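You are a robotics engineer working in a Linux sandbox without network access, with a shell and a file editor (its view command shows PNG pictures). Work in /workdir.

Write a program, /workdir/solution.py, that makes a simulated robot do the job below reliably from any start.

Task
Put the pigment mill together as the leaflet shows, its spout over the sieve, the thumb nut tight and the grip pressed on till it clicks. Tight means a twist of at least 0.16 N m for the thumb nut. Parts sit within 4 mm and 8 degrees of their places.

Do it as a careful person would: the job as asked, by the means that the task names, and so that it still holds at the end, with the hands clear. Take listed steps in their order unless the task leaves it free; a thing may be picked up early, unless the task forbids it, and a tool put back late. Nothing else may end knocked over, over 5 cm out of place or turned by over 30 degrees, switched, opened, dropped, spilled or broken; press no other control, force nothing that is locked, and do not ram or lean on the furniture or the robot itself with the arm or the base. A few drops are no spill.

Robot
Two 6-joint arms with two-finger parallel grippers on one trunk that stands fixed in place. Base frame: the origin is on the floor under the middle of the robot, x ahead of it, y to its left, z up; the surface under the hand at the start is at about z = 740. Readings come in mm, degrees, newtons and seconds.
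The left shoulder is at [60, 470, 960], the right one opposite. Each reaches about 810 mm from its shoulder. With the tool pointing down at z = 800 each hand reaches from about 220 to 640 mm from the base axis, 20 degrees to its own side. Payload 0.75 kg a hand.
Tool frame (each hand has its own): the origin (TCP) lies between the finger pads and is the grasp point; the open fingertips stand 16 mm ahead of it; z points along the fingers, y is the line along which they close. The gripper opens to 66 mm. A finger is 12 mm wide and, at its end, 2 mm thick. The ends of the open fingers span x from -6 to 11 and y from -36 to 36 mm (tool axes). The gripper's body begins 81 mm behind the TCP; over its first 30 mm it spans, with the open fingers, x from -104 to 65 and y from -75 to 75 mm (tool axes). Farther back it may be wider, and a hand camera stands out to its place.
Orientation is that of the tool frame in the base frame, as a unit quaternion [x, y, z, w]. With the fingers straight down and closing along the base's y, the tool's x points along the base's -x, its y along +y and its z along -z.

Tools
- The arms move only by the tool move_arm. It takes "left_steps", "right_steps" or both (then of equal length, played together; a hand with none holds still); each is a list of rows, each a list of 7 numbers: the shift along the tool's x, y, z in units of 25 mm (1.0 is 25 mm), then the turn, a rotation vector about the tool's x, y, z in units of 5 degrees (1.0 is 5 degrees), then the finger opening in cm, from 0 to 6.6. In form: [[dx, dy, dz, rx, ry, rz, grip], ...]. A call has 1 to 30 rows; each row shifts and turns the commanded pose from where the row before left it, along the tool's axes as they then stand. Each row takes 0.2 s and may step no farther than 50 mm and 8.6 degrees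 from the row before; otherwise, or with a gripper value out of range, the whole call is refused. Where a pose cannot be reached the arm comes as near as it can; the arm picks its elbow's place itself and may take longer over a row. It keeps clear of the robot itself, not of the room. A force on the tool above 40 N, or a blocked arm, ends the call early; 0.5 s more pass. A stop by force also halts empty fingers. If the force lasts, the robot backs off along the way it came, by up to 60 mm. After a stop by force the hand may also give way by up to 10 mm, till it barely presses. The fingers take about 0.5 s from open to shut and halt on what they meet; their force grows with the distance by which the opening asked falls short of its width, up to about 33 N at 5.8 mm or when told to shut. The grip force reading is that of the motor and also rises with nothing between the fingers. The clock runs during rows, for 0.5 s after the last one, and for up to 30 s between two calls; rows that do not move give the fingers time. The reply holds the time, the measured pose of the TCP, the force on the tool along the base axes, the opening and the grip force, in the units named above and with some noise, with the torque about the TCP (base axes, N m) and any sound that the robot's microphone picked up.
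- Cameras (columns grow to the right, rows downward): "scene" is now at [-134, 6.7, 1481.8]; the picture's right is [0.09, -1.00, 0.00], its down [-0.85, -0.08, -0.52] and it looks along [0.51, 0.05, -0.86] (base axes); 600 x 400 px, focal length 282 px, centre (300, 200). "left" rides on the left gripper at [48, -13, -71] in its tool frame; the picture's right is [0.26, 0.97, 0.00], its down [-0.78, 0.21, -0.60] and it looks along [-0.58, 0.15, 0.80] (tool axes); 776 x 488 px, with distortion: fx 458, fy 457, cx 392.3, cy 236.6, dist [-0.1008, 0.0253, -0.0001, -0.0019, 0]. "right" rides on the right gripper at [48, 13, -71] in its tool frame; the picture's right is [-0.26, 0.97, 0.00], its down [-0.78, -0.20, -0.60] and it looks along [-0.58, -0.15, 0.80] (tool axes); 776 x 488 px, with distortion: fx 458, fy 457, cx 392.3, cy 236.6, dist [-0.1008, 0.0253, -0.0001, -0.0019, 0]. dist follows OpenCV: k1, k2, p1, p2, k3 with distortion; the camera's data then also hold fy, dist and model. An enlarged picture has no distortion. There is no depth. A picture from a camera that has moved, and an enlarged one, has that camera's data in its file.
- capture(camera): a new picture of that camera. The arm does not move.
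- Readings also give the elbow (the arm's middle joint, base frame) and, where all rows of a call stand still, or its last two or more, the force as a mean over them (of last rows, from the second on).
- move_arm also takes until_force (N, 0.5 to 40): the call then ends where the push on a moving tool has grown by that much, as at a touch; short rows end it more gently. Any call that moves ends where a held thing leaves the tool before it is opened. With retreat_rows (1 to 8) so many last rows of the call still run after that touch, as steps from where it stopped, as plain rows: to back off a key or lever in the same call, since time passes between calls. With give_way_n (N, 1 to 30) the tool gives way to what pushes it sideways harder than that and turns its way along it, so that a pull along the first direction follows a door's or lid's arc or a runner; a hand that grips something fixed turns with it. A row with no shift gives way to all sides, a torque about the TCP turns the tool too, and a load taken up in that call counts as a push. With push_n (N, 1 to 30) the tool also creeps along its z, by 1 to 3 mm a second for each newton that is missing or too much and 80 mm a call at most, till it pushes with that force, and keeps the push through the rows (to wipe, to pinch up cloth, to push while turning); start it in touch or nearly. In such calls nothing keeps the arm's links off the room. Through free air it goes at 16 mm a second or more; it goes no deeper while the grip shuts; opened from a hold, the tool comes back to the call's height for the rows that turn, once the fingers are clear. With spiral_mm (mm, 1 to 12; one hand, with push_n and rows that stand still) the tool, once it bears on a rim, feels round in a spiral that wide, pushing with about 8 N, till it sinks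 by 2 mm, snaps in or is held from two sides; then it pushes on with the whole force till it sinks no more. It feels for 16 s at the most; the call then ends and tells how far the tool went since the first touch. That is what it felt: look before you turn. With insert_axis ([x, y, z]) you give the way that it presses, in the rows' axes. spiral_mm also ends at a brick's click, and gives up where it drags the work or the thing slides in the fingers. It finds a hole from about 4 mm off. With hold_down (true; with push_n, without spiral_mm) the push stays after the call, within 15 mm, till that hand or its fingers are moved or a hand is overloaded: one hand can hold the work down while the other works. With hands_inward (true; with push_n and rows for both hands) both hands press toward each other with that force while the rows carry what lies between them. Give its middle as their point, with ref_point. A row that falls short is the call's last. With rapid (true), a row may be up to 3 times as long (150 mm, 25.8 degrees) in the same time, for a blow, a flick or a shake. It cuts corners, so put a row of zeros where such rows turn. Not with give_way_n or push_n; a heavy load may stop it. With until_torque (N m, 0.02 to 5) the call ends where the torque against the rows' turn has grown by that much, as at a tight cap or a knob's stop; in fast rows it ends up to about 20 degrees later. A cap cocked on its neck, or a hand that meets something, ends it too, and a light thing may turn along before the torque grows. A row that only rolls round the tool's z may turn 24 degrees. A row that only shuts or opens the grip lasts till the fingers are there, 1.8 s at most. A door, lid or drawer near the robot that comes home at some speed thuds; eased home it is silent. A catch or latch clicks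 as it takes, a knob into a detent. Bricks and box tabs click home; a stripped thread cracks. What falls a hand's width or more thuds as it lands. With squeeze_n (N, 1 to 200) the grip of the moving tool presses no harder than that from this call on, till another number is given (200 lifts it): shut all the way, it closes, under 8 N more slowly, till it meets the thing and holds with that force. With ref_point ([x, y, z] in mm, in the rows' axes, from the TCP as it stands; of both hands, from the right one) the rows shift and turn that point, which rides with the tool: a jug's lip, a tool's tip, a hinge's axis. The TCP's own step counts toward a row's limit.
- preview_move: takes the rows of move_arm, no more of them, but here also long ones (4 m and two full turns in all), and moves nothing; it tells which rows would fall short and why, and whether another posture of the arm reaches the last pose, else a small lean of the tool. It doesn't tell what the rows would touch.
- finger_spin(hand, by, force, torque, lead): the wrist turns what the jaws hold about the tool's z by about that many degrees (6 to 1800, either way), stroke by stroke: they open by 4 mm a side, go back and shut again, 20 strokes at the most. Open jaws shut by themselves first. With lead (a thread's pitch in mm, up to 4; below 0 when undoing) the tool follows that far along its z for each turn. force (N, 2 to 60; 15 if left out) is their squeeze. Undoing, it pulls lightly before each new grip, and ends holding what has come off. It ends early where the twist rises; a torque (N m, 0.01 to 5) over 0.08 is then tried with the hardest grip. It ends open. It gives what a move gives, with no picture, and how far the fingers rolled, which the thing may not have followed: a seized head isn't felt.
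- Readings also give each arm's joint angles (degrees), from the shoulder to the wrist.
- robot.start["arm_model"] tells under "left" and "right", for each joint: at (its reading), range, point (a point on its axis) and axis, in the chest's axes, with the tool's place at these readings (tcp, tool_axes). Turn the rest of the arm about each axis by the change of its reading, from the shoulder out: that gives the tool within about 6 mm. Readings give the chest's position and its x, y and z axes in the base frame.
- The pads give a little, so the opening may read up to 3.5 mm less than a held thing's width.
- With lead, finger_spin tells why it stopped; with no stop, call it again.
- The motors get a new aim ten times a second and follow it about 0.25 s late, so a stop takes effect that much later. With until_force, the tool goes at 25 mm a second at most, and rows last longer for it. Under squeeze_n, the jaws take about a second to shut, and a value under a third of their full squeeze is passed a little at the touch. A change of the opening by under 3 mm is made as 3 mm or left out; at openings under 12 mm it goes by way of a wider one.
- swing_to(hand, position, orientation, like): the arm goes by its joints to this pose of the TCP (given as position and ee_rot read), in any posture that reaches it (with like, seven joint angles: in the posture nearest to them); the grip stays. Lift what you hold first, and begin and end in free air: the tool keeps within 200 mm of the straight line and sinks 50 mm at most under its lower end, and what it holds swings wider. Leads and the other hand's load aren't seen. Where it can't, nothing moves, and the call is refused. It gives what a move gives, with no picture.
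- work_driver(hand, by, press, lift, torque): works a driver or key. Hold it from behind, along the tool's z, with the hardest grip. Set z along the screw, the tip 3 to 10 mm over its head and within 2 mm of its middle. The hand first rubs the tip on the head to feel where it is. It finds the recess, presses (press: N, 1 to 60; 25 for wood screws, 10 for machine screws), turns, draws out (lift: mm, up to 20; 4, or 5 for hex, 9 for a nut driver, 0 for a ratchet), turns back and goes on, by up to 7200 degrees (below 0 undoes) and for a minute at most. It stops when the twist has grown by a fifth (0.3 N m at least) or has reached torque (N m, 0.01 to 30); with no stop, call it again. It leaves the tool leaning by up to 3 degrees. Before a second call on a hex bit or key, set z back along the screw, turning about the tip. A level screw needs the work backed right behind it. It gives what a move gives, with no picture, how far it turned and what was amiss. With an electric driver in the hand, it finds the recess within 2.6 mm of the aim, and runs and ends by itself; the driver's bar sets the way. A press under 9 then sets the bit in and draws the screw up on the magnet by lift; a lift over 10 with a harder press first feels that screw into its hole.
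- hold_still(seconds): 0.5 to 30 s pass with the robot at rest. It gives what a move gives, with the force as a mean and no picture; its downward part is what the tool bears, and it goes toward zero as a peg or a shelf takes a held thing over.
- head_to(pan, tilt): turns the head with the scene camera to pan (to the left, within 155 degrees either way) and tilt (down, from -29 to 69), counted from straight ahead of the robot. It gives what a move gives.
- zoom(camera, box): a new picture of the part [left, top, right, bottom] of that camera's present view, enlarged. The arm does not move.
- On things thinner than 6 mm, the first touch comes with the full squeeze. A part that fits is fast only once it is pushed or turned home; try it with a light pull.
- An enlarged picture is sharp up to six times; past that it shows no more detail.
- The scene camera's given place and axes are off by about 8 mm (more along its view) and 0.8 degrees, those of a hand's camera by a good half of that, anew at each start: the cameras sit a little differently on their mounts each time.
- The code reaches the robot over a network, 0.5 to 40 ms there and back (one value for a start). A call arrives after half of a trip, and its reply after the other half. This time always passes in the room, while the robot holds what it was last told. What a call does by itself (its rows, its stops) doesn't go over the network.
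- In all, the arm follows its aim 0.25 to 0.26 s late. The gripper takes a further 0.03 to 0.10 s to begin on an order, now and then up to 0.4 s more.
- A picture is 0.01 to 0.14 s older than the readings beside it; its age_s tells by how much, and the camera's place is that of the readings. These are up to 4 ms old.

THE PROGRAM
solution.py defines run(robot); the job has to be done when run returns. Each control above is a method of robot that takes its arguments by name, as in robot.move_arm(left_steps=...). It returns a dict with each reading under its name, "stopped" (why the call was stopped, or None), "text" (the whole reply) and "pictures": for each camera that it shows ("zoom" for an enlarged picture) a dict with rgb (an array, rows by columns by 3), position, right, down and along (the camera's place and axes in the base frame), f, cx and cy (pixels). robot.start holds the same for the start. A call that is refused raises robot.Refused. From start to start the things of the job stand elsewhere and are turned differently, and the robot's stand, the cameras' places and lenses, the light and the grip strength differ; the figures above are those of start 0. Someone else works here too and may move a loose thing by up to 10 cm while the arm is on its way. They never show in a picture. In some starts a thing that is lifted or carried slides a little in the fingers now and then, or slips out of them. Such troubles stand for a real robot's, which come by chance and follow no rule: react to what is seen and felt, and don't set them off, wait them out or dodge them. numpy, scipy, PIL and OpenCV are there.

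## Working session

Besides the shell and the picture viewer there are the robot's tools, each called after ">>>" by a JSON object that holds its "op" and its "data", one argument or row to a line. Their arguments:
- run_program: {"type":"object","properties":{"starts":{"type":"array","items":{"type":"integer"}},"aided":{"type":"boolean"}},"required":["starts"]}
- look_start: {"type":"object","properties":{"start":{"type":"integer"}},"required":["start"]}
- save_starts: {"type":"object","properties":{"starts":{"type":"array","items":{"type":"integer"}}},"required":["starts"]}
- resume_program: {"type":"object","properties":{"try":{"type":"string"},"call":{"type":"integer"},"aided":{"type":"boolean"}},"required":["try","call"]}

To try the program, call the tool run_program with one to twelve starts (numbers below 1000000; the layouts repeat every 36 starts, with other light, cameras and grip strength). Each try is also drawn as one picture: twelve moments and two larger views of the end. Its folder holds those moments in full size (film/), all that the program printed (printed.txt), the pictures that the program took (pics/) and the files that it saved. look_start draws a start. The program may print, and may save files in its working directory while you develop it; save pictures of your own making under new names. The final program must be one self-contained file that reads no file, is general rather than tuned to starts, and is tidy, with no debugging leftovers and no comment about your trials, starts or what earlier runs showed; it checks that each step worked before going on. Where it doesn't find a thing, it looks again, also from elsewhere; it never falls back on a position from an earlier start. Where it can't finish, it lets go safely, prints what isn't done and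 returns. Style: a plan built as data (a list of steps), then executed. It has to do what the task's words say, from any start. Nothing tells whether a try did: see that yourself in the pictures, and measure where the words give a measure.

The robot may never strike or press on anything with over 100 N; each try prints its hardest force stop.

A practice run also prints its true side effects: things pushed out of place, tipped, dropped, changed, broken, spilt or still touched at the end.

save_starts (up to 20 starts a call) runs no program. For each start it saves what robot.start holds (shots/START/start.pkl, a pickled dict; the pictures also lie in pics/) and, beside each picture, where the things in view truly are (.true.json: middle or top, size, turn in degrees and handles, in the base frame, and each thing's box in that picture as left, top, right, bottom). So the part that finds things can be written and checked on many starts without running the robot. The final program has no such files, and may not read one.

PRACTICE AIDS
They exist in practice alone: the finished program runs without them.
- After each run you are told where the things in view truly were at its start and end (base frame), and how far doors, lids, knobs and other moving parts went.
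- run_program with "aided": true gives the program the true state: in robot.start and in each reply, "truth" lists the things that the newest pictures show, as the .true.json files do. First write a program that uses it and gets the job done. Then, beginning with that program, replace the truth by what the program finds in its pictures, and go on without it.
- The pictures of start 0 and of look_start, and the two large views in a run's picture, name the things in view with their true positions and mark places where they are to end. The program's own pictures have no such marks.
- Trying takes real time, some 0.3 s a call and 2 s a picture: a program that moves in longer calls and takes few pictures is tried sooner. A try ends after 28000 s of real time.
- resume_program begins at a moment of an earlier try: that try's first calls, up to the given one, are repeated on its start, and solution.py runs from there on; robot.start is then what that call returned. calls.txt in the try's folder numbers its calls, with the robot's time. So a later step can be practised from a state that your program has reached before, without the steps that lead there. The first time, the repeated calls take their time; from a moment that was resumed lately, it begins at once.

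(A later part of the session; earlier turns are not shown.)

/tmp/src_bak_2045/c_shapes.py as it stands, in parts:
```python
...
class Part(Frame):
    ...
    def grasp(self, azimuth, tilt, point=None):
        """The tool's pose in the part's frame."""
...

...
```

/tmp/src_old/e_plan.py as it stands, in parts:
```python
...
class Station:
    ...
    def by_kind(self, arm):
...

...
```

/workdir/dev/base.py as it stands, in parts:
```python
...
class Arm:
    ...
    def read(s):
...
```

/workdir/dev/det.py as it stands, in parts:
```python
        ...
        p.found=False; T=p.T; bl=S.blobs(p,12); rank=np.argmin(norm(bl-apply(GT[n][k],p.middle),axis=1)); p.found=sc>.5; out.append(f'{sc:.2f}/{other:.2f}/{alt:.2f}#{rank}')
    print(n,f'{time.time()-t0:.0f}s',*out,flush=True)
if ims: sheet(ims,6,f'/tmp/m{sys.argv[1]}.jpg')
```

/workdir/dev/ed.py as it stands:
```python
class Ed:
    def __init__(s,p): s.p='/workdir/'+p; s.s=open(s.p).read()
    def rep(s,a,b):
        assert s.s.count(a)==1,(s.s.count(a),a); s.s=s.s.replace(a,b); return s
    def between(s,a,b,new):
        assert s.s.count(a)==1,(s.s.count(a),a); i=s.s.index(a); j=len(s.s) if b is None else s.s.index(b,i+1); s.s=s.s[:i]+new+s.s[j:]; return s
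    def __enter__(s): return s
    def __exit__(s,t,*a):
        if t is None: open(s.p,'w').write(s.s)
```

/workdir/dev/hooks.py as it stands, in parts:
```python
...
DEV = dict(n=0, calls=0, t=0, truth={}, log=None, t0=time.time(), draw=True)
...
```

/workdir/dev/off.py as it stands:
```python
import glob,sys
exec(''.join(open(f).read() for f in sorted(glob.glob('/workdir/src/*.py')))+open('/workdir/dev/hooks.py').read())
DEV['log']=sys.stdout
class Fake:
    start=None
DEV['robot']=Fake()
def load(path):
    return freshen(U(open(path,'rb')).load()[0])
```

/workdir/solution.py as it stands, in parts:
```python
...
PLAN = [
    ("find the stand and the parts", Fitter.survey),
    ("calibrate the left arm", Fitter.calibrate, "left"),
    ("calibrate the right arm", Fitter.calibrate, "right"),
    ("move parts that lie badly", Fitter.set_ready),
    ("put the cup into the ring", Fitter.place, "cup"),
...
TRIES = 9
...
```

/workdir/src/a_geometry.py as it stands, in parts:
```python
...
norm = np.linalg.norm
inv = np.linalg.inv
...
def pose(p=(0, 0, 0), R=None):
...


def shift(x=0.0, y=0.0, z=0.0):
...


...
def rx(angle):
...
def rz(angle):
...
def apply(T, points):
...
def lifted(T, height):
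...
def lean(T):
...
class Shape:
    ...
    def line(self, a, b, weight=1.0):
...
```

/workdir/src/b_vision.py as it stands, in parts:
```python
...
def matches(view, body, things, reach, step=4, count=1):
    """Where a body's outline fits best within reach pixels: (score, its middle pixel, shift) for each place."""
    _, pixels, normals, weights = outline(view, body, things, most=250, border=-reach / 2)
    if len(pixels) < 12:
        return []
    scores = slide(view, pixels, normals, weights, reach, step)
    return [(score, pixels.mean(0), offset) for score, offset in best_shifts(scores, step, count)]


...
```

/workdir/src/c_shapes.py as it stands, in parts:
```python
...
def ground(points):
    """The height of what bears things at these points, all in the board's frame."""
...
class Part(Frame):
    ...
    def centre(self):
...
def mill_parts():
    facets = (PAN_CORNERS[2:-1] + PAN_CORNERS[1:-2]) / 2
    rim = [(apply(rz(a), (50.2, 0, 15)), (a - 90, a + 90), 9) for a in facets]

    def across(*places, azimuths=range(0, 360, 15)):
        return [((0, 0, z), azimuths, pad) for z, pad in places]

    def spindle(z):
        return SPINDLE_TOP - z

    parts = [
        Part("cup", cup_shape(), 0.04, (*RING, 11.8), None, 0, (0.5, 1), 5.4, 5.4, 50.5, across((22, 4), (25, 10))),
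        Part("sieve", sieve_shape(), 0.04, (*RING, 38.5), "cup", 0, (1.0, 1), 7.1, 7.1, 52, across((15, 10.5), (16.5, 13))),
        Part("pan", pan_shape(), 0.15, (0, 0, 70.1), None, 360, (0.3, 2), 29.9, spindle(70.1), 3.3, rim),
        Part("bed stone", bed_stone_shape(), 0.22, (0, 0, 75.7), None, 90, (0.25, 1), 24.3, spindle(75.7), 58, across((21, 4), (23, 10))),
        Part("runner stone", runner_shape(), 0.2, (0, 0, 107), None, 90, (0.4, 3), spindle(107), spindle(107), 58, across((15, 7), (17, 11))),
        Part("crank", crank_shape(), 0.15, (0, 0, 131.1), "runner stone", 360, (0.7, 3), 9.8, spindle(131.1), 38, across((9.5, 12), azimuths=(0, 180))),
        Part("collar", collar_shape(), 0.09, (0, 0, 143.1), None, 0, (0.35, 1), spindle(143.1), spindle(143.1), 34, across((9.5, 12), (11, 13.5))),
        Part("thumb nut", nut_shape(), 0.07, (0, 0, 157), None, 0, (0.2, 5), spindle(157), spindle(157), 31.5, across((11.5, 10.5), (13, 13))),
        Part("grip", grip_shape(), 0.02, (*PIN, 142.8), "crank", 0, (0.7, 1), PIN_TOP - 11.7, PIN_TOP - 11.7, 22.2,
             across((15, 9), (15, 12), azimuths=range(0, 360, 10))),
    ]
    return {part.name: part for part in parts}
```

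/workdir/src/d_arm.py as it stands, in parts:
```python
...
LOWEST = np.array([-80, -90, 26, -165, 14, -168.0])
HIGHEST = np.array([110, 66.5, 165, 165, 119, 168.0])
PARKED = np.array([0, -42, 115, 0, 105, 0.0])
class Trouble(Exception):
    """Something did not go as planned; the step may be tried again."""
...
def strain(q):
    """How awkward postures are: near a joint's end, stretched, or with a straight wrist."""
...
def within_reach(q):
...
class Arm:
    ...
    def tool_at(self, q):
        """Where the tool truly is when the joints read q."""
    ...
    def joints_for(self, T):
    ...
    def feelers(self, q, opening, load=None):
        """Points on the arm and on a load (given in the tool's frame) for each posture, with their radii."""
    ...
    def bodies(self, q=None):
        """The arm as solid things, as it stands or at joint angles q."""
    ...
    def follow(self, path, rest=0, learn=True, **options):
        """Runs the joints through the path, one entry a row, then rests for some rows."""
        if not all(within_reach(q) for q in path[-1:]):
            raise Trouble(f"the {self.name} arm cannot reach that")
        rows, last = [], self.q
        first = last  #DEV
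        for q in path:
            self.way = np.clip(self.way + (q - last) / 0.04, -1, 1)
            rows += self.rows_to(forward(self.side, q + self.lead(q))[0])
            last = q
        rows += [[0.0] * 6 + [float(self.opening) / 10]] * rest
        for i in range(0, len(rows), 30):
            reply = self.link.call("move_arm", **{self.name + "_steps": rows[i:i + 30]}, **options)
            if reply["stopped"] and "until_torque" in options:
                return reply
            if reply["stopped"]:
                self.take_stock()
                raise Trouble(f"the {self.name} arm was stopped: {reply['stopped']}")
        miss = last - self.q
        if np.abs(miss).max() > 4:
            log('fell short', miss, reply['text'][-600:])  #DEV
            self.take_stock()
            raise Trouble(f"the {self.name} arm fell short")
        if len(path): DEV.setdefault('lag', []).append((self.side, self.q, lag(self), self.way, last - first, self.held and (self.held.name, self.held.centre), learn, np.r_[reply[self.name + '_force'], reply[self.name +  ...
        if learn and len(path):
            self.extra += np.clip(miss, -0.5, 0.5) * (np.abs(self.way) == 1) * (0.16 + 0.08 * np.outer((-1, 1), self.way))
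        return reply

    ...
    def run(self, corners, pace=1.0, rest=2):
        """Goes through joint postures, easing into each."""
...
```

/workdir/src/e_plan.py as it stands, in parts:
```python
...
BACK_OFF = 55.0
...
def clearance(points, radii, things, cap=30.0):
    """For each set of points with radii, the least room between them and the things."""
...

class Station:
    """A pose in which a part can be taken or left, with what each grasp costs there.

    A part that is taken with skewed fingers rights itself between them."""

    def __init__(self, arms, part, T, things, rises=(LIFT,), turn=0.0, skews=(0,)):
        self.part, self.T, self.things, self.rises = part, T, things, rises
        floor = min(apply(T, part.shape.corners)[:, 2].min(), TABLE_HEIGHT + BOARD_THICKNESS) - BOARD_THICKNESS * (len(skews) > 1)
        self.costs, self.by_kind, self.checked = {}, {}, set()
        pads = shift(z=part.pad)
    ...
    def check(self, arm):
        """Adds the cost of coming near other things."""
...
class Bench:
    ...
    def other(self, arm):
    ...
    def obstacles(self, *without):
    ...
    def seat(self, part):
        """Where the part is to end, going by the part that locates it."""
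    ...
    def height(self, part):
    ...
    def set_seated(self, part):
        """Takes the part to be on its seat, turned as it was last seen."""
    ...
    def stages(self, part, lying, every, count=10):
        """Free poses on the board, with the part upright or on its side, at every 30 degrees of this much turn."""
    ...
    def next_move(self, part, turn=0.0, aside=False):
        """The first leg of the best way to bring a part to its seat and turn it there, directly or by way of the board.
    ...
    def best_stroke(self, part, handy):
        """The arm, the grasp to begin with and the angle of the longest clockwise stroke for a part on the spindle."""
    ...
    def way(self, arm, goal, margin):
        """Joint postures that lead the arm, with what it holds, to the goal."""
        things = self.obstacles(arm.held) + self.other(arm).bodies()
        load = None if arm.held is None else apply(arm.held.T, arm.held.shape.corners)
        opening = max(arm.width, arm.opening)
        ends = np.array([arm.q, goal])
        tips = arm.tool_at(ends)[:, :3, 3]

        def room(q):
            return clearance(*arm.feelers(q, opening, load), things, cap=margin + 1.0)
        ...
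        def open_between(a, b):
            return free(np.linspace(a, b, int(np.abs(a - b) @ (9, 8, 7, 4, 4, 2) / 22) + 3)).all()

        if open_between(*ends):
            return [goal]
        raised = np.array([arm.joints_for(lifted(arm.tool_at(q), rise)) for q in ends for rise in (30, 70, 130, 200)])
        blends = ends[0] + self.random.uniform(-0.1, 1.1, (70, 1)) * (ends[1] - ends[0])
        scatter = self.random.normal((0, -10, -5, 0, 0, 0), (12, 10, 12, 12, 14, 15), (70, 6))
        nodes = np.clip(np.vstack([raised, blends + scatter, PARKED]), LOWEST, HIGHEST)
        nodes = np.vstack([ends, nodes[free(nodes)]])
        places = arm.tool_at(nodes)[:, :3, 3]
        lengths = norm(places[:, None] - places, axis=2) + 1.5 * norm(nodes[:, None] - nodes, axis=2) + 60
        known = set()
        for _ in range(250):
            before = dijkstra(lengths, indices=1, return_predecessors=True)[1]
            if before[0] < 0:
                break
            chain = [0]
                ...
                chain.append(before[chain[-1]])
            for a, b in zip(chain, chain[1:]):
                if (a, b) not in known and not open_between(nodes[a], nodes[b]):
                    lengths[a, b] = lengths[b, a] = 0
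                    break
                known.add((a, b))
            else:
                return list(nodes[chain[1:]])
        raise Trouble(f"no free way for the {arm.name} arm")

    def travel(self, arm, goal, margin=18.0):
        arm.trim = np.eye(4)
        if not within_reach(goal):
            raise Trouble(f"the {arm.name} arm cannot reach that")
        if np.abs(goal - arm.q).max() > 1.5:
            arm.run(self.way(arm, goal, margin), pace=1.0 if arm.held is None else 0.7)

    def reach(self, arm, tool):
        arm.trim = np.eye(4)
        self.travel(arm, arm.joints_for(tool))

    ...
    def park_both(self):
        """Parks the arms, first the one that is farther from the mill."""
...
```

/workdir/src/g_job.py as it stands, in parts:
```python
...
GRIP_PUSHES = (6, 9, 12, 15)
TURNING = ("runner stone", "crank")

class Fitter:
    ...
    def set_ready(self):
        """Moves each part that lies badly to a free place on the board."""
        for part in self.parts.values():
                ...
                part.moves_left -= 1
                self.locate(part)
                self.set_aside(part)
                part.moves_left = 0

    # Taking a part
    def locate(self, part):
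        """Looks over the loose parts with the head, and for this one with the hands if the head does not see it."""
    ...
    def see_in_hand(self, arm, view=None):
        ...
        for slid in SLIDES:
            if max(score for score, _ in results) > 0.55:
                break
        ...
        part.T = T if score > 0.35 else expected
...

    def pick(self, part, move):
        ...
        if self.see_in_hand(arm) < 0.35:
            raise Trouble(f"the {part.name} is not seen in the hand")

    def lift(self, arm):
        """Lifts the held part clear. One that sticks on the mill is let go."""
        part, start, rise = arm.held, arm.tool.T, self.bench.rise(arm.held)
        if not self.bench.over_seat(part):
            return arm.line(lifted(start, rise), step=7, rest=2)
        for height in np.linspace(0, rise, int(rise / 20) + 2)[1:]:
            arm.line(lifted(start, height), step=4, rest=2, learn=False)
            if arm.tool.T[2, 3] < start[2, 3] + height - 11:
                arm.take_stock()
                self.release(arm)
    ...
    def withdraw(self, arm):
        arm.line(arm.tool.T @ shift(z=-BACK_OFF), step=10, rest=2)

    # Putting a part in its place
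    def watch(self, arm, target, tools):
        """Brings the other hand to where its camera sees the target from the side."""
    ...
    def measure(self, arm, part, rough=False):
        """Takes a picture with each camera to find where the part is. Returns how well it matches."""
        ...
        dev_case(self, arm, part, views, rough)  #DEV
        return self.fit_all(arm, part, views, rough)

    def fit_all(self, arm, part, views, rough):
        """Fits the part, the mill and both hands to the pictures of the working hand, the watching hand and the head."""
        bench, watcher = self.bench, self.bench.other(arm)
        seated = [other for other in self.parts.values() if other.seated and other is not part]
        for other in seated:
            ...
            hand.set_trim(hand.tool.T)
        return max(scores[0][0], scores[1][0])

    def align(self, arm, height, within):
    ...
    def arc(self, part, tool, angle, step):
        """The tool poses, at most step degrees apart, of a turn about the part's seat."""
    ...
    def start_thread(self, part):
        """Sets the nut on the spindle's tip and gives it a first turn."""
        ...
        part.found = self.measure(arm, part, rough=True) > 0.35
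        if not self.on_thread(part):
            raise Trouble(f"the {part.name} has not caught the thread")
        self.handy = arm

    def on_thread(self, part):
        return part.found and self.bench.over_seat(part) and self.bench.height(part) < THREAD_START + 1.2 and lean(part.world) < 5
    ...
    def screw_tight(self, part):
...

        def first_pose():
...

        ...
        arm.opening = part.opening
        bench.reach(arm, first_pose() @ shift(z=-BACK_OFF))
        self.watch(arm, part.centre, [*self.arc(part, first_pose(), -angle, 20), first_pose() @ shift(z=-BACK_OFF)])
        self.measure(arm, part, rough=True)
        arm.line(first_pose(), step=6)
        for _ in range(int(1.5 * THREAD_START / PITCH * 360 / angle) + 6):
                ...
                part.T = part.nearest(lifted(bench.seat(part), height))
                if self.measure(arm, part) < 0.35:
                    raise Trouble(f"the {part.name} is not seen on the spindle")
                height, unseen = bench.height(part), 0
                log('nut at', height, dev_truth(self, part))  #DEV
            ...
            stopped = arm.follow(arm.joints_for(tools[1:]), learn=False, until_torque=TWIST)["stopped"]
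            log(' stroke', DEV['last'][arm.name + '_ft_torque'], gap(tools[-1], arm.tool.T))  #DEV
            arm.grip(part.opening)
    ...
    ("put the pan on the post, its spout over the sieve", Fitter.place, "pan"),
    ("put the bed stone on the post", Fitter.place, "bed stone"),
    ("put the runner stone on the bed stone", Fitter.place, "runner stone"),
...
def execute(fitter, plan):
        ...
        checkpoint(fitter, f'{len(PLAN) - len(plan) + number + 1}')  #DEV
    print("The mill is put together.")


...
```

```bash
cd /workdir && python3 - <<'E'
import sys; sys.path.insert(0,'dev')
from ed import Ed
with Ed('src/g_job.py') as e:
    e.rep("if max(score for score, _ in results) > 0.55:","if max(score for score, _ in results) > 0.55 + 0.1 * (part.name != \"crank\"):") if False else None
    e.rep("if max(score for score, _ in results) > 0.55:","if max(score for score, _ in results) > 0.62:")
    e.rep('''            raise Trouble(f"the {part.name} is not seen in the hand")

    def lift(''','''            raise Trouble(f"the {part.name} is not seen in the hand")
        self.check_hold(arm, grasp)

    def check_hold(self, arm, grasp):
        """Makes sure that the held part has not slid toward the fingers' ends."""
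        part = arm.held
        x, _, z = apply(part.T, apply(grasp, (1.5, 0, part.pad)))
        if z > part.pad + 7 or abs(x) > 9:
            raise Trouble(f"the {part.name} has slid in the fingers")

    def lift(''') if False else None
E
grep -n "pad" src/*.py | cut -c1-170
```

```text
src/b_vision.py:186:            maps = np.pad(np.array(view.edge_maps(4)), ((0, 0), (0, 1), (0, 1)))
src/c_shapes.py:138:    """The finger on this side of the tool's y, measured from its pad."""
src/c_shapes.py:173:def grasp_at(point, azimuth, tilt, pad):
src/c_shapes.py:174:    """The tool's pose with a point between its pads, pad mm beyond the tool's origin."""
src/c_shapes.py:175:    return shift(*point) @ tool_turn(azimuth, tilt) @ shift(-1.5, 0, -pad)
src/c_shapes.py:184:    holds: (point between the pads, tool azimuths, how far out on the fingers that point lies), the preferred first.
src/c_shapes.py:185:    width: between the pads."""
src/c_shapes.py:196:        self.hold, _, self.pad = holds[0]
src/c_shapes.py:200:        for i, (point, azimuths, pad) in enumerate(holds):
src/c_shapes.py:202:                grasps.append(grasp_at(point, azimuth, tilt, pad))
src/c_shapes.py:204:                costs.append(0.8 * (pad != self.pad or point[2] != self.hold[2]))
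src/c_shapes.py:223:        return [((0, 0, z), azimuths, pad) for z, pad in places]
src/e_plan.py:38:        pads = shift(z=part.pad)
src/e_plan.py:39:        self.tools = np.vstack([T @ part.grasps @ pads @ rx(skew) @ inv(pads) for skew in skews])
src/e_plan.py:302:            grasps = np.array([grasp_at(part.hold, azimuth, tilt, part.pad) for azimuth in range(720, 0, -5)])
```

```bash
cd /workdir && python3 - <<'E'
import sys; sys.path.insert(0,'dev')
from ed import Ed
with Ed('src/g_job.py') as e:
    e.rep('''            raise Trouble(f"the {part.name} is not seen in the hand")

    def lift(''','''            raise Trouble(f"the {part.name} is not seen in the hand")
        if norm(apply(part.T, grasp[:3, 3])) > 8:
            raise Trouble(f"the {part.name} has slid in the fingers")

    def lift(''')
    e.rep('''        return self.fit_all(arm, part, views, rough)
''','''        start = [(frame, frame.T) for frame in (*(hand.tool for hand in self.arms), part, self.bench.stand)]
        scores = self.fit_all(arm, part, views, rough)
        if scores[0] < 0.45 and not rough:
            for frame, frame.T in start:
                pass
            scores = self.fit_all(arm, part, views, rough=True)
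        return max(scores)
'''.replace('''            for frame, frame.T in start:
                pass
''','''            for frame, T in start:
                frame.T = T
'''))
    e.rep('''        """Fits the part, the mill and both hands to the pictures of the working hand, the watching hand and the head."""''',
          '''        """Fits the part, the mill and both hands to the pictures of the working hand, the watching hand and the head.

        Returns how well the part matches in the first two."""''')
    e.rep("        return max(scores[0][0], scores[1][0])\n","        return scores[0][0], scores[1][0]\n")
    e.rep('''        arm.line(arm.tool.T @ shift(z=-BACK_OFF), step=10, rest=2)
''','''        arm.line(backed_off(arm, arm.tool.T), step=10, rest=2)
''')
    e.rep('''        bench.reach(arm, first_pose() @ shift(z=-BACK_OFF))
        self.watch(arm, part.centre, [*self.arc(part, first_pose(), -angle, 20), first_pose() @ shift(z=-BACK_OFF)])
        self.measure(arm, part, rough=True)
''','''        bench.reach(arm, backed_off(arm, first_pose()))
        self.watch(arm, part.centre, [*self.arc(part, first_pose(), -angle, 20), arm.tool.T])
        part.found = self.measure(arm, part, rough=True) > 0.35
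        if not self.on_thread(part):
            raise Trouble(f"the {part.name} is not seen on the spindle")
''')
    e.rep('''                if self.measure(arm, part) < 0.35:
                    raise Trouble(f"the {part.name} is not seen on the spindle")
''','''                part.found = self.measure(arm, part) > 0.35
                if not part.found:
                    raise Trouble(f"the {part.name} is not seen on the spindle")
''')
    e.rep('''        self.locate(part)
        if not self.on_thread(part):
            self.start_thread(part)
''','''        if not self.on_thread(part):
            self.locate(part)
        if not self.on_thread(part):
            self.start_thread(part)
''')
with Ed('src/e_plan.py') as e:
    e.rep('''class Station:
''','''def backed_off(arm, tool):
    """The tool's pose drawn back along the fingers, less far where the arm would have to stretch."""
    tools = np.array([tool @ shift(z=-back) for back in np.linspace(BACK_OFF, 0, 12)])
    elbows = arm.joints_for(tools)[:, 2]
    return tools[np.argmax(elbows >= min(LOWEST[2] + 4, elbows.max()))]


class Station:
''')
E
cat > dev/strokes.py <<'E'
exec(open('/workdir/dev/off.py').read())
f=load('runs/023_start40/ck_3.pkl'); b=f.bench
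for a in f.arms: a.calibration[:]=0; a.trim=np.eye(4)
order=list(f.parts)
for sx in (474,524,574):
  for sy in range(-200,151,50):
    b.board.T=b.stand.T=shift(sx,sy+40,752)@rz(-90)
    for k,m in enumerate(order):
        q=f.parts[m]; q.found=q.seated=k<7
        if q.seated: q.parent=None; q.T=b.stand.T@q.seat; b.set_seated(q)
    p=f.parts['thumb nut']; out=[]
    for lim in (2.6,2.0,1.5,1.1):
        DEV['lim']=lim
        def turnable(arm,part,tools):
            q = arm.joints_for(tools)
            good = (strain(q) < lim) & (np.abs(np.diff(q, axis=0, prepend=q[:1])).max(1) < 14)
            if good.any(): good[good] = clearance(*arm.feelers(q[good], part.opening), b.obstacles(part), cap=3.0) > 2
            return good
        b.turnable=turnable
        try:
            arm,g,ang=b.best_stroke(p,None); T=lifted(b.seat(p),8)@g
            out.append(f"{arm.name[0]} {ang:3.0f} tilt {np.degrees(np.arccos(-g[2,2])):2.0f} back {norm((backed_off(arm,T)-T)[:3,3]):2.0f} el {arm.joints_for(f.arc(p,T,-ang,10))[:,2].min():.0f}")
        except Trouble: out.append('-')
    print(sx,sy,' | '.join(out))
E
python3 dev/strokes.py
```

```text
474 -200 r 210 tilt 11 back 55 el 41 | r 210 tilt 11 back 55 el 41 | r 210 tilt  8 back 55 el 49 | r 210 tilt  8 back 55 el 49
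474 -150 r 210 tilt  4 back 55 el 36 | r 210 tilt  0 back 55 el 46 | r 210 tilt  0 back 55 el 46 | r 170 tilt  8 back 55 el 48
474 -100 r 160 tilt 38 back 25 el 37 | r 150 tilt 30 back 50 el 41 | r 150 tilt 38 back 55 el 45 | r 140 tilt 34 back 55 el 49
474 -50 r 125 tilt 38 back 55 el 39 | r 125 tilt 41 back 55 el 42 | r 115 tilt 38 back 55 el 46 | r 115 tilt 41 back 55 el 49
474 0 l 145 tilt 38 back 55 el 37 | l 140 tilt 38 back 55 el 42 | l 135 tilt 38 back 55 el 45 | l 130 tilt 38 back 55 el 49
474 50 l 210 tilt  0 back 25 el 37 | l 165 tilt  8 back 35 el 40 | l 165 tilt 23 back 55 el 44 | l 155 tilt 23 back 55 el 49
474 100 l 210 tilt  8 back 55 el 41 | l 210 tilt  8 back 55 el 41 | l 210 tilt  4 back 55 el 49 | l 210 tilt  4 back 55 el 49
474 150 l 210 tilt 15 back 55 el 44 | l 210 tilt 15 back 55 el 44 | l 210 tilt 11 back 55 el 51 | l 210 tilt 11 back 55 el 51
524 -200 r 210 tilt  0 back 35 el 40 | r 185 tilt  4 back 30 el 40 | r 170 tilt 30 back 50 el 44 | r 165 tilt 38 back 55 el 48
524 -150 r 155 tilt 38 back 40 el 38 | r 145 tilt 30 back 55 el 41 | r 145 tilt 38 back 55 el 45 | r 135 tilt 34 back 55 el 49
524 -100 r 125 tilt 38 back 55 el 38 | r 125 tilt 41 back 55 el 41 | r 120 tilt 41 back 55 el 44 | r 115 tilt 41 back 55 el 48
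524 -50 r 100 tilt 41 back 55 el 38 | r 100 tilt 45 back 55 el 43 | r  90 tilt 41 back 55 el 45 | r  90 tilt 45 back 55 el 50
524 0 l 115 tilt 38 back 55 el 37 | l 115 tilt 41 back 55 el 41 | l 105 tilt 41 back 55 el 48 | l 105 tilt 41 back 55 el 48
524 50 l 140 tilt 34 back 55 el 38 | l 140 tilt 41 back 55 el 43 | l 135 tilt 41 back 55 el 45 | l 130 tilt 41 back 55 el 50
524 100 l 170 tilt 23 back 20 el 36 | l 160 tilt 23 back 45 el 41 | l 160 tilt 34 back 55 el 45 | l 150 tilt 26 back 55 el 48
524 150 l 210 tilt  4 back 55 el 41 | l 210 tilt  4 back 55 el 41 | l 210 tilt  0 back 55 el 50 | l 210 tilt  0 back 55 el 50
574 -200 r 145 tilt 41 back 35 el 36 | r 140 tilt 41 back 55 el 42 | r 135 tilt 41 back 55 el 45 | r 130 tilt 41 back 55 el 49
574 -150 r 120 tilt 38 back 55 el 37 | r 120 tilt 41 back 55 el 41 | r 110 tilt 38 back 55 el 44 | r 110 tilt 41 back 55 el 48
574 -100 r 100 tilt 45 back 55 el 38 | r  95 tilt 45 back 55 el 43 | r  90 tilt 45 back 55 el 46 | r  85 tilt 45 back 55 el 50
574 -50 r  70 tilt 45 back 55 el 37 | r  65 tilt 45 back 55 el 42 | l  55 tilt 49 back 55 el 45 | r  50 tilt 45 back 55 el 48
574 0 l  90 tilt 45 back 55 el 39 | l  80 tilt 41 back 55 el 41 | l  80 tilt 45 back 55 el 46 | l  70 tilt 45 back 55 el 52
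574 50 l 110 tilt 41 back 55 el 38 | l 105 tilt 41 back 55 el 43 | l 100 tilt 41 back 55 el 46 | l  95 tilt 41 back 55 el 50
574 100 l 135 tilt 38 back 55 el 37 | l 130 tilt 41 back 55 el 41 | l 125 tilt 38 back 55 el 45 | l 120 tilt 41 back 55 el 48
574 150 l 155 tilt 38 back 35 el 38 | l 150 tilt 38 back 55 el 41 | l 145 tilt 38 back 55 el 45 | l 140 tilt 38 back 55 el 48
```

```bash
cd /workdir && sed -i 's/good = (strain(q) < 2.6) \&/good = (strain(q) < 1.3) \&/' src/e_plan.py && cat > dev/dry.py <<'E'
# dry run of the plan with perfect arms and sight: python3 dev/dry.py seed N mode
exec(open('/workdir/dev/off.py').read())
import io
CK=sorted(glob.glob('runs/02[56]_start*/ck_3.pkl')); seed=int(sys.argv[1]); N=int(sys.argv[2]); mode=sys.argv[3]
ST=[(474,-200),(474,-50),(474,0),(474,50),(474,150),(524,-50),(524,0),(524,50),(574,0),(574,50),(524,100),(474,-100),(474,100),(474,-150),(524,-100),(524,150)]
if mode=='far': ST=[(574,y) for y in range(-200,151,50)]+[(524,-200),(524,-150)]
WARN=[]
def follow(self,path,rest=0,learn=True,**o):
    if not all(within_reach(q) for q in path[-1:]): raise Trouble(f"the {self.name} arm cannot reach that")
    if len(path):
        P=np.vstack([self.q,path]); j=np.abs(np.diff(P,axis=0)).max()
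        who=[fr.name for fr in traceback.extract_stack() if fr.filename=='<string>'][-3:-1]
        if j>16: WARN.append(f'jump {j:.0f} {who}')
        if not all(within_reach(q) for q in path): WARN.append(f'limit {who} {P[np.argmin([within_reach(q) for q in P])].round()}')
        self.q=np.array(path[-1]); self.tool.T=self.tool_at(self.q)
    self.width=max(self.opening,(self.held or DEV['part']).width-1.5) if self.opening==0 and (self.held or DEV['part']) else self.opening
    for fi,s in zip(self.fingers,(-1,1)): fi.T=shift(y=s*self.width/2)
    DEV['last']={self.name+'_ft_torque':0,self.name+'_force':0}
    if self.push>16: self.link.clicks+=1
    return {'stopped':None}
Arm.follow=follow; Arm.take_stock=lambda s:None
def measure(s,arm,part,rough=False):
    for o in s.parts.values():
        if o.seated and o is not part: s.bench.set_seated(o)
    if part.name=='thumb nut' and arm.held is None and s.bench.height(part)>4 and s.bench.height(part)<6: part.T=lifted(part.T,3)
    return 1.0
Fitter.measure=measure; Fitter.see_in_hand=lambda *a:1.0
def spot(s,arm,part,r): DEV['part']=part
Fitter.spot=spot
def locate(s,part): DEV['part']=part; s.bench.park_both(); part.found=True
Fitter.locate=locate
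def drop(p,x,y,R):
    p.parent=None; p.T=pose((x,y,900))@R@pose(-p.middle)
    pts=apply(inv(b.board.world),apply(p.T,p.shape.skin)); g=ground(pts)
    p.T=lifted(p.T,-(pts[:,2]-g).min()); return np.ptp(g)
def checkpoint(*a): pass
for case in range(seed,seed+N):
    rng=np.random.default_rng(case); DEV['log']=io.StringIO(); DEV['part']=None; WARN.clear(); t0=time.time()
    f=load(CK[rng.integers(len(CK))]); b=f.bench; f.link.clicks=0
    for a in f.arms: a.trim=np.eye(4); a.q=PARKED.copy(); a.tool.T=a.tool_at(a.q)
    sx,sy=ST[rng.integers(len(ST))]; b.board.T=b.stand.T=shift(sx+rng.normal(0,3),sy+40+rng.normal(0,3),752)@rz(-90)
    for p in f.parts.values(): p.found=p.seated=p.on_mill=False
    for n in ['crank']+[n for n in f.parts if n!='crank']:
        p=f.parts[n]; pos=rng.random() if mode=='odd' else 1
        while True:
            left=n in('pan','bed stone','runner stone','collar')
            x=sx+(rng.uniform(30,130) if n=='pan' else rng.uniform(-140,160) if left else rng.uniform(-230,175)); y=sy+(rng.uniform(140,420) if left else rng.uniform(-470,50))
            R=rz(rng.uniform(0,360))
            if n=='crank': x,y,R=sx+65,sy-270,rz(-90)
            elif n=='grip' or (pos<.25 and n not in('pan','sieve')): R=R@rx(85 if n=='grip' else 90)@rz(rng.uniform(0,360))
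            elif pos<.35 and n!='pan': R=R@rx(180)
            e=drop(p,x,y,R)
            if n=='crank' or (e==0 and 240<x<715 and min(norm(np.array([x-60,y-s])) for s in(-470,470))<655 and clearance(apply(p.T,p.shape.skin)[None],np.zeros(len(p.shape.skin)),[t for t in b.obstacles(p)[2:] if t is not b.board])[0]>18): break
        p.found=True
    places={n:(p.centre.round().tolist(),round(lean(p.T))) for n,p in f.parts.items()}
    out=io.StringIO(); so=sys.stdout; sys.stdout=out; TRIES=2
    execute(f,PLAN[3:]); sys.stdout=so; L=DEV['log'].getvalue()
    print(case,(sx,sy),f'{time.time()-t0:.0f}s','routes',L.count('] route'),'shoves',L.count('] shove'),'OK' if 'put together' in out.getvalue() else 'FAIL',*sorted(set(WARN)),flush=True)
    for l in L.split('\n'):
        if 'TROUBLE' in l: print('    ',re.sub(r'<.*?object at \w+>','',l)[:200],[v for n,v in places.items() if n in l])
    open(f'/tmp/dry{case}.txt','w').write(L)
E
(python3 dev/dry.py 0 4 up & python3 dev/dry.py 100 4 up; wait) 2>&1 | cut -c1-260
```

```text
100 (474, -150) 97s routes 9 shoves 0 OK
0 (524, 100) 117s routes 12 shoves 0 OK
1 (574, 0) 110s routes 12 shoves 0 OK jump 18 ['attempt', 'screw_on'] jump 19 ['attempt', 'screw_on']
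101 (524, 150) 169s routes 12 shoves 0 OK
102 (474, 0) 83s routes 10 shoves 0 OK jump 21 ['attempt', 'screw_on']
2 (474, 150) 139s routes 11 shoves 0 OK
103 (524, -50) 163s routes 11 shoves 0 OK jump 18 ['attempt', 'screw_on']
3 (474, -50) 150s routes 10 shoves 0 OK jump 17 ['attempt', 'screw_on'] jump 18 ['attempt', 'screw_on']
```

```bash
cd /workdir && sed -i 's/if j>16:/if j>26:/' dev/dry.py
(timeout 3400 python3 dev/dry.py 200 30 odd > /tmp/dryA.txt 2>&1 &  (timeout 1500 python3 dev/dry.py 300 12 far; timeout 1900 python3 dev/dry.py 400 20 up) > /tmp/dryB.txt 2>&1; wait)
```

```text
Still running in the background as job /tmp/bash_jobs.1000/148ec82095e9 (pid 2306).
```

```bash
sleep 570; cat /tmp/dryA.txt /tmp/dryB.txt | cut -c1-260
```

```text
200 (524, 100) 73s routes 2 shoves 0 FAIL
     [0 0s 67] TROUBLE place (, 'sieve') no hand can get at the sieve  [([312.0, 103.0, 750.0], 180)]
     [0 0s 73] TROUBLE place (, 'sieve') no hand can get at the sieve  [([312.0, 103.0, 750.0], 180)]
201 (524, 150) 97s routes 12 shoves 0 OK
202 (524, -50) 152s routes 10 shoves 0 OK
203 (474, 100) 219s routes 13 shoves 1 OK
204 (574, 0) 103s routes 13 shoves 1 OK
205 (524, -100) 127s routes 13 shoves 2 OK
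206 (474, -150) 110s routes 9 shoves 0 OK
207 (474, 150) 145s routes 4 shoves 0 FAIL
     [0 0s 1024] TROUBLE place (, 'sieve') no hand can get at the sieve  [([381.0, -320.0, 750.0], 180)]
     [0 0s 1026] TROUBLE place (, 'sieve') no hand can get at the sieve  [([381.0, -320.0, 750.0], 180)]
208 (524, 150) 142s routes 13 shoves 0 OK
209 (474, 150) 106s routes 11 shoves 0 OK
210 (474, -100) 99s routes 10 shoves 0 OK
211 (524, 50) 105s routes 12 shoves 0 OK
212 (574, 50) 186s routes 13 shoves 0 OK
300 (574, 100) 60s routes 5 shoves 0 FAIL
     [0 0s 54] TROUBLE place (, 'pan') no free way for the left arm  [([607.0, 362.0, 763.0], 0)]
     [0 0s 60] TROUBLE place (, 'pan') no free way for the left arm  [([607.0, 362.0, 763.0], 0)]
301 (574, 0) 110s routes 11 shoves 0 OK
302 (574, 150) 165s routes 13 shoves 1 OK
303 (574, -100) 102s routes 14 shoves 0 FAIL
     [0 0s 409] TROUBLE place (, 'pan') the pan could not be brought into a good grip  [([617.0, 177.0, 763.0], 0), ([576.0, -260.0, 765.0], 85)]
     [0 0s 437] TROUBLE place (, 'pan') the pan could not be brought into a good grip  [([617.0, 177.0, 763.0], 0), ([576.0, -260.0, 765.0], 85)]
304 (574, 50) 197s routes 13 shoves 0 OK
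305 (574, 150) 106s routes 13 shoves 1 OK
306 (574, -200) 165s routes 12 shoves 0 OK
307 (574, 100) 118s routes 12 shoves 0 OK
308 (574, 100) 106s routes 12 shoves 0 OK
309 (574, -100) 98s routes 14 shoves 0 FAIL
     [0 0s 1202] TROUBLE place (, 'pan') the pan could not be brought into a good grip  [([636.0, 239.0, 763.0], 0), ([546.0, -344.0, 765.0], 85)]
     [0 0s 1227] TROUBLE place (, 'pan') the pan could not be brought into a good grip  [([636.0, 239.0, 763.0], 0), ([546.0, -344.0, 765.0], 85)]
310 (574, 50) 55s routes 12 shoves 0 OK
311 (574, -150) 136s routes 13 shoves 0 OK
400 (474, 50) 159s routes 11 shoves 0 OK
401 (474, -100) 163s routes 10 shoves 0 OK
```

```bash
cd /workdir && grep -E "route|TROUBLE|grasp" /tmp/dry303.txt | cut -c1-200 | head -16; echo; grep -vE "settle|lower|align" /tmp/dry300.txt | cut -c1-200 | tail -9; grep -h -B1 -A2 shove /tmp/dry20[345].txt /tmp/dry30[25].txt | cut -c1-200
```

```text
[0 0s 364] route cup 0.48 [(0.48, 'right')] [[467.0, -392.0, 752.0], [573.0, -151.0, 764.0]]
[0 0s 364]  grasp right z [-0.09 -0.37 -0.92] -> [ 0.19  0.33 -0.92] q [ 19.22  37.78  93.94 -20.45  65.   -44.7 ] [ 27.09  49.85  66.99  17.58  47.65 137.34] skew 0.0
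[0 0s 373] route sieve 0.33 [(0.33, 'right')] [[560.0, -441.0, 752.0], [573.0, -151.0, 790.0]]
[0 0s 373]  grasp right z [ 0.03 -0.38 -0.92] -> [ 0.19  0.33 -0.92] q [ 11.95  46.12  77.22 -24.72  64.3  -69.91] [ 26.95  46.92  67.34  16.95  50.16 138.18] skew 0.0
[0 0s 382] route pan 3.06 [(3.06, 'left')] [[617.0, 177.0, 752.0], [589.0, 95.0, 752.0]]
[0 0s 382]  grasp left z [ 0.5  -0.07 -0.87] -> [ 0.23 -0.44 -0.87] q [  38.39   56.82   59.16  -25.97   39.94 -131.24] [ 36.91  52.17  68.7   20.19  34.57 141.81] skew 0.0
[0 0s 391] route pan 2.62 [(2.62, 'left')] [[589.0, 95.0, 752.0], [625.0, 175.0, 752.0]]
[0 0s 391]  grasp left z [ 0.49 -0.1  -0.87] -> [ 0.47  0.16 -0.87] q [  37.05   52.1    68.85  -25.5    33.72 -134.69] [  34.14   51.79   69.47  -37.5    44.75 -101.64] skew 0.0
[0 0s 395] route pan 2.62 [(2.62, 'left')] [[625.0, 175.0, 752.0], [589.0, 95.0, 752.0]]
[0 0s 395]  grasp left z [ 0.47  0.16 -0.87] -> [ 0.49 -0.1  -0.87] q [  34.14   51.79   69.47  -37.5    44.75 -101.64] [  37.05   52.1    68.85  -25.5    33.72 -134.69] skew 0.0
[0 0s 400] route pan 2.62 [(2.62, 'left')] [[589.0, 95.0, 752.0], [625.0, 175.0, 752.0]]
[0 0s 400]  grasp left z [ 0.49 -0.1  -0.87] -> [ 0.47  0.16 -0.87] q [  37.05   52.1    68.85  -25.5    33.72 -134.69] [  34.14   51.79   69.47  -37.5    44.75 -101.64] skew 0.0
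[0 0s 405] route pan 2.62 [(2.62, 'left')] [[625.0, 175.0, 752.0], [589.0, 95.0, 752.0]]
[0 0s 405]  grasp left z [ 0.47  0.16 -0.87] -> [ 0.49 -0.1  -0.87] q [  34.14   51.79   69.47  -37.5    44.75 -101.64] [  37.05   52.1    68.85  -25.5    33.72 -134.69] skew 0.0
[0 0s 409] route pan 2.62 [(2.62, 'left')] [[589.0, 95.0, 752.0], [625.0, 175.0, 752.0]]
[0 0s 409]  grasp left z [ 0.49 -0.1  -0.87] -> [ 0.47  0.16 -0.87] q [  37.05   52.1    68.85  -25.5    33.72 -134.69] [  34.14   51.79   69.47  -37.5    44.75 -101.64] skew 0.0

[0 0s 45] watch 2.97 hidden 0.25 sight [ 0.36  0.9  -0.24] dist 260.0
[0 0s 45] height -1.900000000000091 (np.float64(1.900000000000091), np.float64(2.4492057103835903e-14))
[0 0s 45] SEATED sieve [ 0.  0.  0.  0. -0. -0.] 
[0 0s 52] route pan 2.62 [(2.62, 'left')] [[607.0, 362.0, 752.0], [571.0, 140.0, 822.0]]
[0 0s 52]  grasp left z [ 0.07  0.49 -0.87] -> [ 0.49  0.08 -0.87] q [ 25.04  50.28  72.05 -34.8   67.23 -60.34] [  38.75   38.11   80.71  -35.42   41.72 -113.71] skew 0.0
[0 0s 54] TROUBLE place (<__main__.Fitter object at 0x7efc64ad7620>, 'pan') no free way for the left arm 
[0 0s 58] route pan 2.62 [(2.62, 'left')] [[607.0, 362.0, 752.0], [571.0, 140.0, 822.0]]
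[0 0s 58]  grasp left z [ 0.07  0.49 -0.87] -> [ 0.49  0.08 -0.87] q [ 25.04  50.28  72.05 -34.8   67.23 -60.34] [  38.75   38.11   80.71  -35.42   41.72 -113.71] skew 0.0
[0 0s 60] TROUBLE place (<__main__.Fitter object at 0x7efc64ad7620>, 'pan') no free way for the left arm 
[0 0s 396] SEATED cup [-0.   0.   0.9  0.   0.   0. ] 
[0 0s 410] shove left [342.57 -21.75 773.86] [-0.25 -0.43 -0.87] [-44.5   77.08   0.  ]
[0 0s 410]   settle [ 0.  0.  0. -0. -0.  0.]
[0 0s 433] route sieve 12.93 [(7.61, 'left'), (1.31, 'left')] [[282.0, 72.0, 772.0], [422.0, 302.0, 778.0], [473.0, 55.0, 790.0]]
--
[0 0s 577] SEATED cup [ 0.  -0.   0.9 -0.  -0.  -0. ] 
[0 0s 585] shove right [ 465.67 -191.8   775.  ] [ 0.  0. -1.] [-89.   0.   0.]
[0 0s 585]   settle [-0. -0.  0. -0.  0. -0.]
[0 0s 590] route sieve 6.49 [(1.25, 'right'), (1.24, 'right')] [[349.0, -192.0, 772.0], [436.0, -319.0, 778.0], [574.0, -42.0, 790.0]]
--
[0 0s 678] SEATED cup [ 0.   0.   0.9 -0.   0.  -0. ] 
[0 0s 688] shove right [ 480.68 -303.29  775.  ] [ 0.  0. -1.] [-77.08 -44.5    0.  ]
[0 0s 688]   settle [ 0.  0.  0. -0.  0. -0.]
[0 0s 694] route sieve 10.64 [(5.41, 'right'), (1.23, 'right')] [[379.0, -361.0, 772.0], [493.0, -279.0, 778.0], [530.0, -143.0, 790.0]]
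--
[0 0s 733] SEATED collar [ 0. -0.  0.  0. -0.  0.] 
[0 0s 744] shove right [ 437.19 -241.18  775.  ] [ 0.  0. -1.] [-89.   0.   0.]
[0 0s 744]   settle [-0. -0. -0. -0.  0. -0.]
[0 0s 753] route thumb nut 8.61 [(3.27, 'right'), (1.33, 'right')] [[330.0, -241.0, 769.0], [381.0, -229.0, 768.0], [530.0, -54.0, 909.0]]
--
[0 0s 307] SEATED runner stone [ 0. -0.  0.  0.  0. -0.] 
[0 0s 308] shove right [ 668.7  -147.73  781.26] [ 0.6   0.22 -0.77] [-77.08  44.5    0.  ]
[0 0s 308]   settle [ 0.  0.  0. -0. -0.  0.]
[0 0s 309] route crank 10.08 [(4.15, 'right'), (1.93, 'left')] [[570.0, -80.0, 762.0], [426.0, 94.0, 752.0], [572.0, 183.0, 883.0]]
--
[0 0s 705] SEATED runner stone [-0.  0.  0.  0.  0. -0.] 
[0 0s 706] shove right [ 668.7  -147.73  781.26] [ 0.6   0.22 -0.77] [-77.08  44.5    0.  ]
[0 0s 706]   settle [ 0.  0.  0.  0. -0. -0.]
[0 0s 706] route crank 10.18 [(4.69, 'right'), (1.5, 'left')] [[570.0, -80.0, 762.0], [425.0, 84.0, 752.0], [571.0, 193.0, 883.0]]
```

```bash
cd /workdir && cat > /tmp/d3.py <<'E'
s=open('/workdir/dev/dry.py').read().replace("execute(f,PLAN[3:])","execute(f,PLAN[3:6])")
import sys
exec(s)
DEV['log']=sys.stdout
p=f.parts['pan']
later=b.obstacles(p)
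seat=Station(b.arms,p,b.seat(p),later,(p.clear/2,p.clear+10))
for a in b.arms:
    print(a.name,'seat',np.sort(seat.costs[a])[:3]); seat.check(a); print(np.sort(seat.costs[a])[:3], np.isfinite(seat.by_kind[a]).sum())
if sys.argv[1]=='303':
    print(np.unique(b.stages(p,False,360)[:,:3,3].round(),axis=0))
else:
    mv=b.next_move(p); f.pick(p,mv); arm=mv.arm
    goal=arm.joints_for(lifted(mv.target,p.clear+18)@inv(p.T)); print(arm.q,goal)
    load=apply(p.T,p.shape.corners)
    for q in np.linspace(arm.q,goal,12): print([round(float(clearance(*arm.feelers(q,3,load),[t],cap=30.)[0])) for t in b.obstacles(p)+b.other(arm).bodies()])
E
python3 /tmp/d3.py 303 1 far; python3 /tmp/d3.py 300 1 far
```

```text
303 (574, -100) 62s routes 2 shoves 0 OK
left seat [2.2  2.54 2.56]
[inf inf inf] 0
right seat [0.46 0.48 0.61]
[1.72 1.87 2.  ] 33
[[ 460. -385.  752.]
 [ 460. -305.  752.]
 [ 533. -365.  752.]
 [ 589.   95.  752.]
 [ 625.  175.  752.]]
300 (574, 100) 60s routes 3 shoves 0 OK
left seat [0.19 0.25 0.25]
[1.31 1.35 1.38] 57
right seat [inf inf inf]
[inf inf inf] 0
[0 0s 67] route pan 2.62 [(2.62, 'left')] [[607.0, 362.0, 752.0], [571.0, 140.0, 822.0]]
[0 0s 67]  grasp left z [ 0.07  0.49 -0.87] -> [ 0.49  0.08 -0.87] q [ 25.04  50.28  72.05 -34.8   67.23 -60.34] [  38.75   38.11   80.71  -35.42   41.72 -113.71] skew 0.0Traceback (most recent call last):
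  File "/tmp/d3.py", line 13, in <module>
    mv=b.next_move(p); f.pick(p,mv); arm=mv.arm
                       ~~~~~~^^^^^^
  File "<string>", line 1858, in pick
  File "<string>", line 1411, in reach
  File "<string>", line 1407, in travel
  File "<string>", line 1400, in way
Trouble: no free way for the left arm
```

```bash
cd /workdir && python3 - <<'E'
s=open('/tmp/d3.py').read()
i=s.index("    mv=b.next_move(p); f.pick")
s=s[:i]+'''    mv=b.next_move(p); arm=mv.arm; b.park_both(); arm.opening=p.opening
    goal=arm.joints_for(mv.tool@shift(z=-BACK_OFF)); print(arm.q,goal,arm.width,[getattr(t,'name','-') for t in b.obstacles()])
    for q in np.linspace(arm.q,goal,12): print([round(float(clearance(*arm.feelers(q,max(arm.width,arm.opening)),[t],cap=30.)[0])) for t in b.obstacles()+b.other(arm).bodies()])
'''
open('/tmp/d3.py','w').write(s)
E
python3 /tmp/d3.py 300 1 far; cat /tmp/dryA.txt /tmp/dryB.txt | cut -c1-260 | grep -v "OK$" | tail -n +14
```

```text
300 (574, 100) 56s routes 3 shoves 0 OK
left seat [0.19 0.25 0.25]
[1.31 1.35 1.38] 57
right seat [inf inf inf]
[inf inf inf] 0
[0 0s 64] route pan 2.62 [(2.62, 'left')] [[607.0, 362.0, 752.0], [571.0, 140.0, 822.0]]
[  0. -42. 115.   0. 105.   0.] [ 27.92  46.77  68.74 -33.01  74.39 -61.68] 66.0 ['-', '-', '-', '-', '-', '-', 'cup', 'sieve', 'pan', 'bed stone', 'runner stone', 'crank', 'collar', 'thumb nut', 'grip']
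[30, 30, 30, 30, 30, 30, 30, 30, 30, 30, 30, 30, 30, 30, 30, 30, 30, 30, 30, 30]
[30, 30, 30, 30, 30, 30, 30, 30, 30, 30, 30, 30, 30, 30, 30, 30, 30, 30, 30, 30]
[30, 30, 30, 30, 30, 30, 30, 30, 30, 30, 30, 30, 30, 30, 30, 30, 30, 30, 30, 30]
[30, 30, 30, 30, 30, 30, 30, 30, 30, 30, 30, 30, 30, 30, 30, 30, 30, 30, 30, 30]
[30, 30, 30, 30, 30, 30, 30, 30, 30, 30, 30, 30, 30, 30, 30, 30, 30, 30, 30, 30]
[30, 30, 30, 30, 30, 30, 30, 30, 30, 30, 30, 30, 30, 30, 30, 30, 30, 30, 30, 30]
[30, 30, 30, 30, 30, 30, 30, 30, 30, 30, 30, 30, 30, 30, 30, 30, 30, 30, 30, 30]
[30, 30, 30, 30, 30, 30, 30, 30, 30, 30, 30, 30, 30, 30, 30, 30, 30, 30, 30, 30]
[30, 30, 30, 30, 30, 30, 30, 30, 30, 30, 30, 30, 30, 30, 30, 30, 30, 30, 30, 30]
[30, 30, 30, 30, 30, 30, 30, 30, 30, 30, 30, 30, 30, 30, 30, 30, 30, 30, 30, 30]
[30, 30, 30, 30, 30, 30, 30, 30, 30, 30, 30, 30, 30, 30, 30, 30, 30, 30, 30, 30]
[30, 30, 30, 30, 13, 30, 30, 30, 30, 30, 20, 30, 30, 30, 30, 30, 30, 30, 30, 30]
     [0 0s 1202] TROUBLE place (, 'pan') the pan could not be brought into a good grip  [([636.0, 239.0, 763.0], 0), ([546.0, -344.0, 765.0], 85)]
     [0 0s 1227] TROUBLE place (, 'pan') the pan could not be brought into a good grip  [([636.0, 239.0, 763.0], 0), ([546.0, -344.0, 765.0], 85)]
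```

```bash
cd /workdir && cat >> /tmp/d3.py <<'E'
    th=b.obstacles()+b.other(arm).bodies()
    for t in np.linspace(.85,1,16):
        q=arm.q+t*(goal-arm.q); print(round(t,2),round(norm(arm.tool_at(q)[:3,3]-arm.tool_at(goal)[:3,3])),clearance(*arm.feelers(q,66),th).round(),clearance(*arm.feelers(q,19),th).round(),end=' | ')
    for r in (30,70,130,200):
        q=arm.joints_for(lifted(arm.tool_at(goal),r)); print(q,clearance(*arm.feelers(q,66),th).round())
    for k in range(5):
        try: print(len(b.way(arm,goal,18.)))
        except Trouble as e: print(e)
E
python3 /tmp/d3.py 300 1 far | tail -9
```

```text
0.85 90 [30.] [30.] | 0.86 84 [30.] [30.] | 0.87 78 [30.] [30.] | 0.88 72 [30.] [30.] | 0.89 67 [30.] [30.] | 0.9 61 [30.] [30.] | 0.91 55 [30.] [30.] | 0.92 49 [30.] [30.] | 0.93 43 [30.] [30.] | 0.94 37 [28.] [28.] | 0.95 30 [25.] [25.] | 0.96 24 [22.] [22.] | 0.97 18 [17.] [17.] | 0.98 12 [12.] [12.] | 0.99 6 [7.] [7.] | 1.0 0 [13.] [13.] | [ 27.94  44.06  67.72 -32.63  77.64 -63.53] [14.]
[ 27.96  41.06  65.27 -32.27  82.42 -66.19] [24.]
[ 27.99  38.1   58.92 -32.18  90.6  -70.64] [30.]
[ 28.02  37.95  45.79 -33.17 102.21 -77.16] [30.]
no free way for the left arm
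no free way for the left arm
no free way for the left arm
no free way for the left arm
no free way for the left arm
```

```bash
cd /workdir && python3 - <<'E'
import sys; sys.path.insert(0,'dev')
from ed import Ed
with Ed('src/e_plan.py') as e:
    e.rep('''        """Joint postures that lead the arm, with what it holds, to the goal."""''','''        """Joint postures that lead the arm, with what it holds, to the goal; none if no way is found."""''')
    e.rep('''        raise Trouble(f"no free way for the {arm.name} arm")

''','''        return []

''')
    e.rep('''        nodes = np.clip(np.vstack([raised, blends + scatter, PARKED]), LOWEST, HIGHEST)
''','''        beside = ends.repeat(12, 0) + self.random.normal(0, 4, (24, 6))
        nodes = np.clip(np.vstack([raised, blends + scatter, beside, PARKED]), LOWEST, HIGHEST)
''')
    e.rep('''        if np.abs(goal - arm.q).max() > 1.5:
            arm.run(self.way(arm, goal, margin), pace=1.0 if arm.held is None else 0.7)
''','''        if np.abs(goal - arm.q).max() > 1.5:
            corners = self.way(arm, goal, margin) or self.way(arm, goal, 0.6 * margin) or self.way(arm, goal, 4.0)
            if not corners:
                raise Trouble(f"no free way for the {arm.name} arm")
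            arm.run(corners, pace=1.0 if arm.held is None else 0.7)
''')
with Ed('src/c_shapes.py') as e:
    e.rep("across((15, 10.5), (16.5, 13))","across((15, 10.5), (16.5, 13), (11, 12))")
E
python3 /tmp/d3.py 300 1 far | tail -2; sleep 420; cat /tmp/dryA.txt /tmp/dryB.txt | cut -c1-260 | grep -v "OK$" | tail -n +16; grep -c OK /tmp/dryA.txt /tmp/dryB.txt
```

```text
0
2
     [0 0s 866] TROUBLE place (, 'collar') no free way for the left arm  [([381.0, 309.0, 759.0], 0)]
/tmp/dryA.txt:16
/tmp/dryB.txt:16
```

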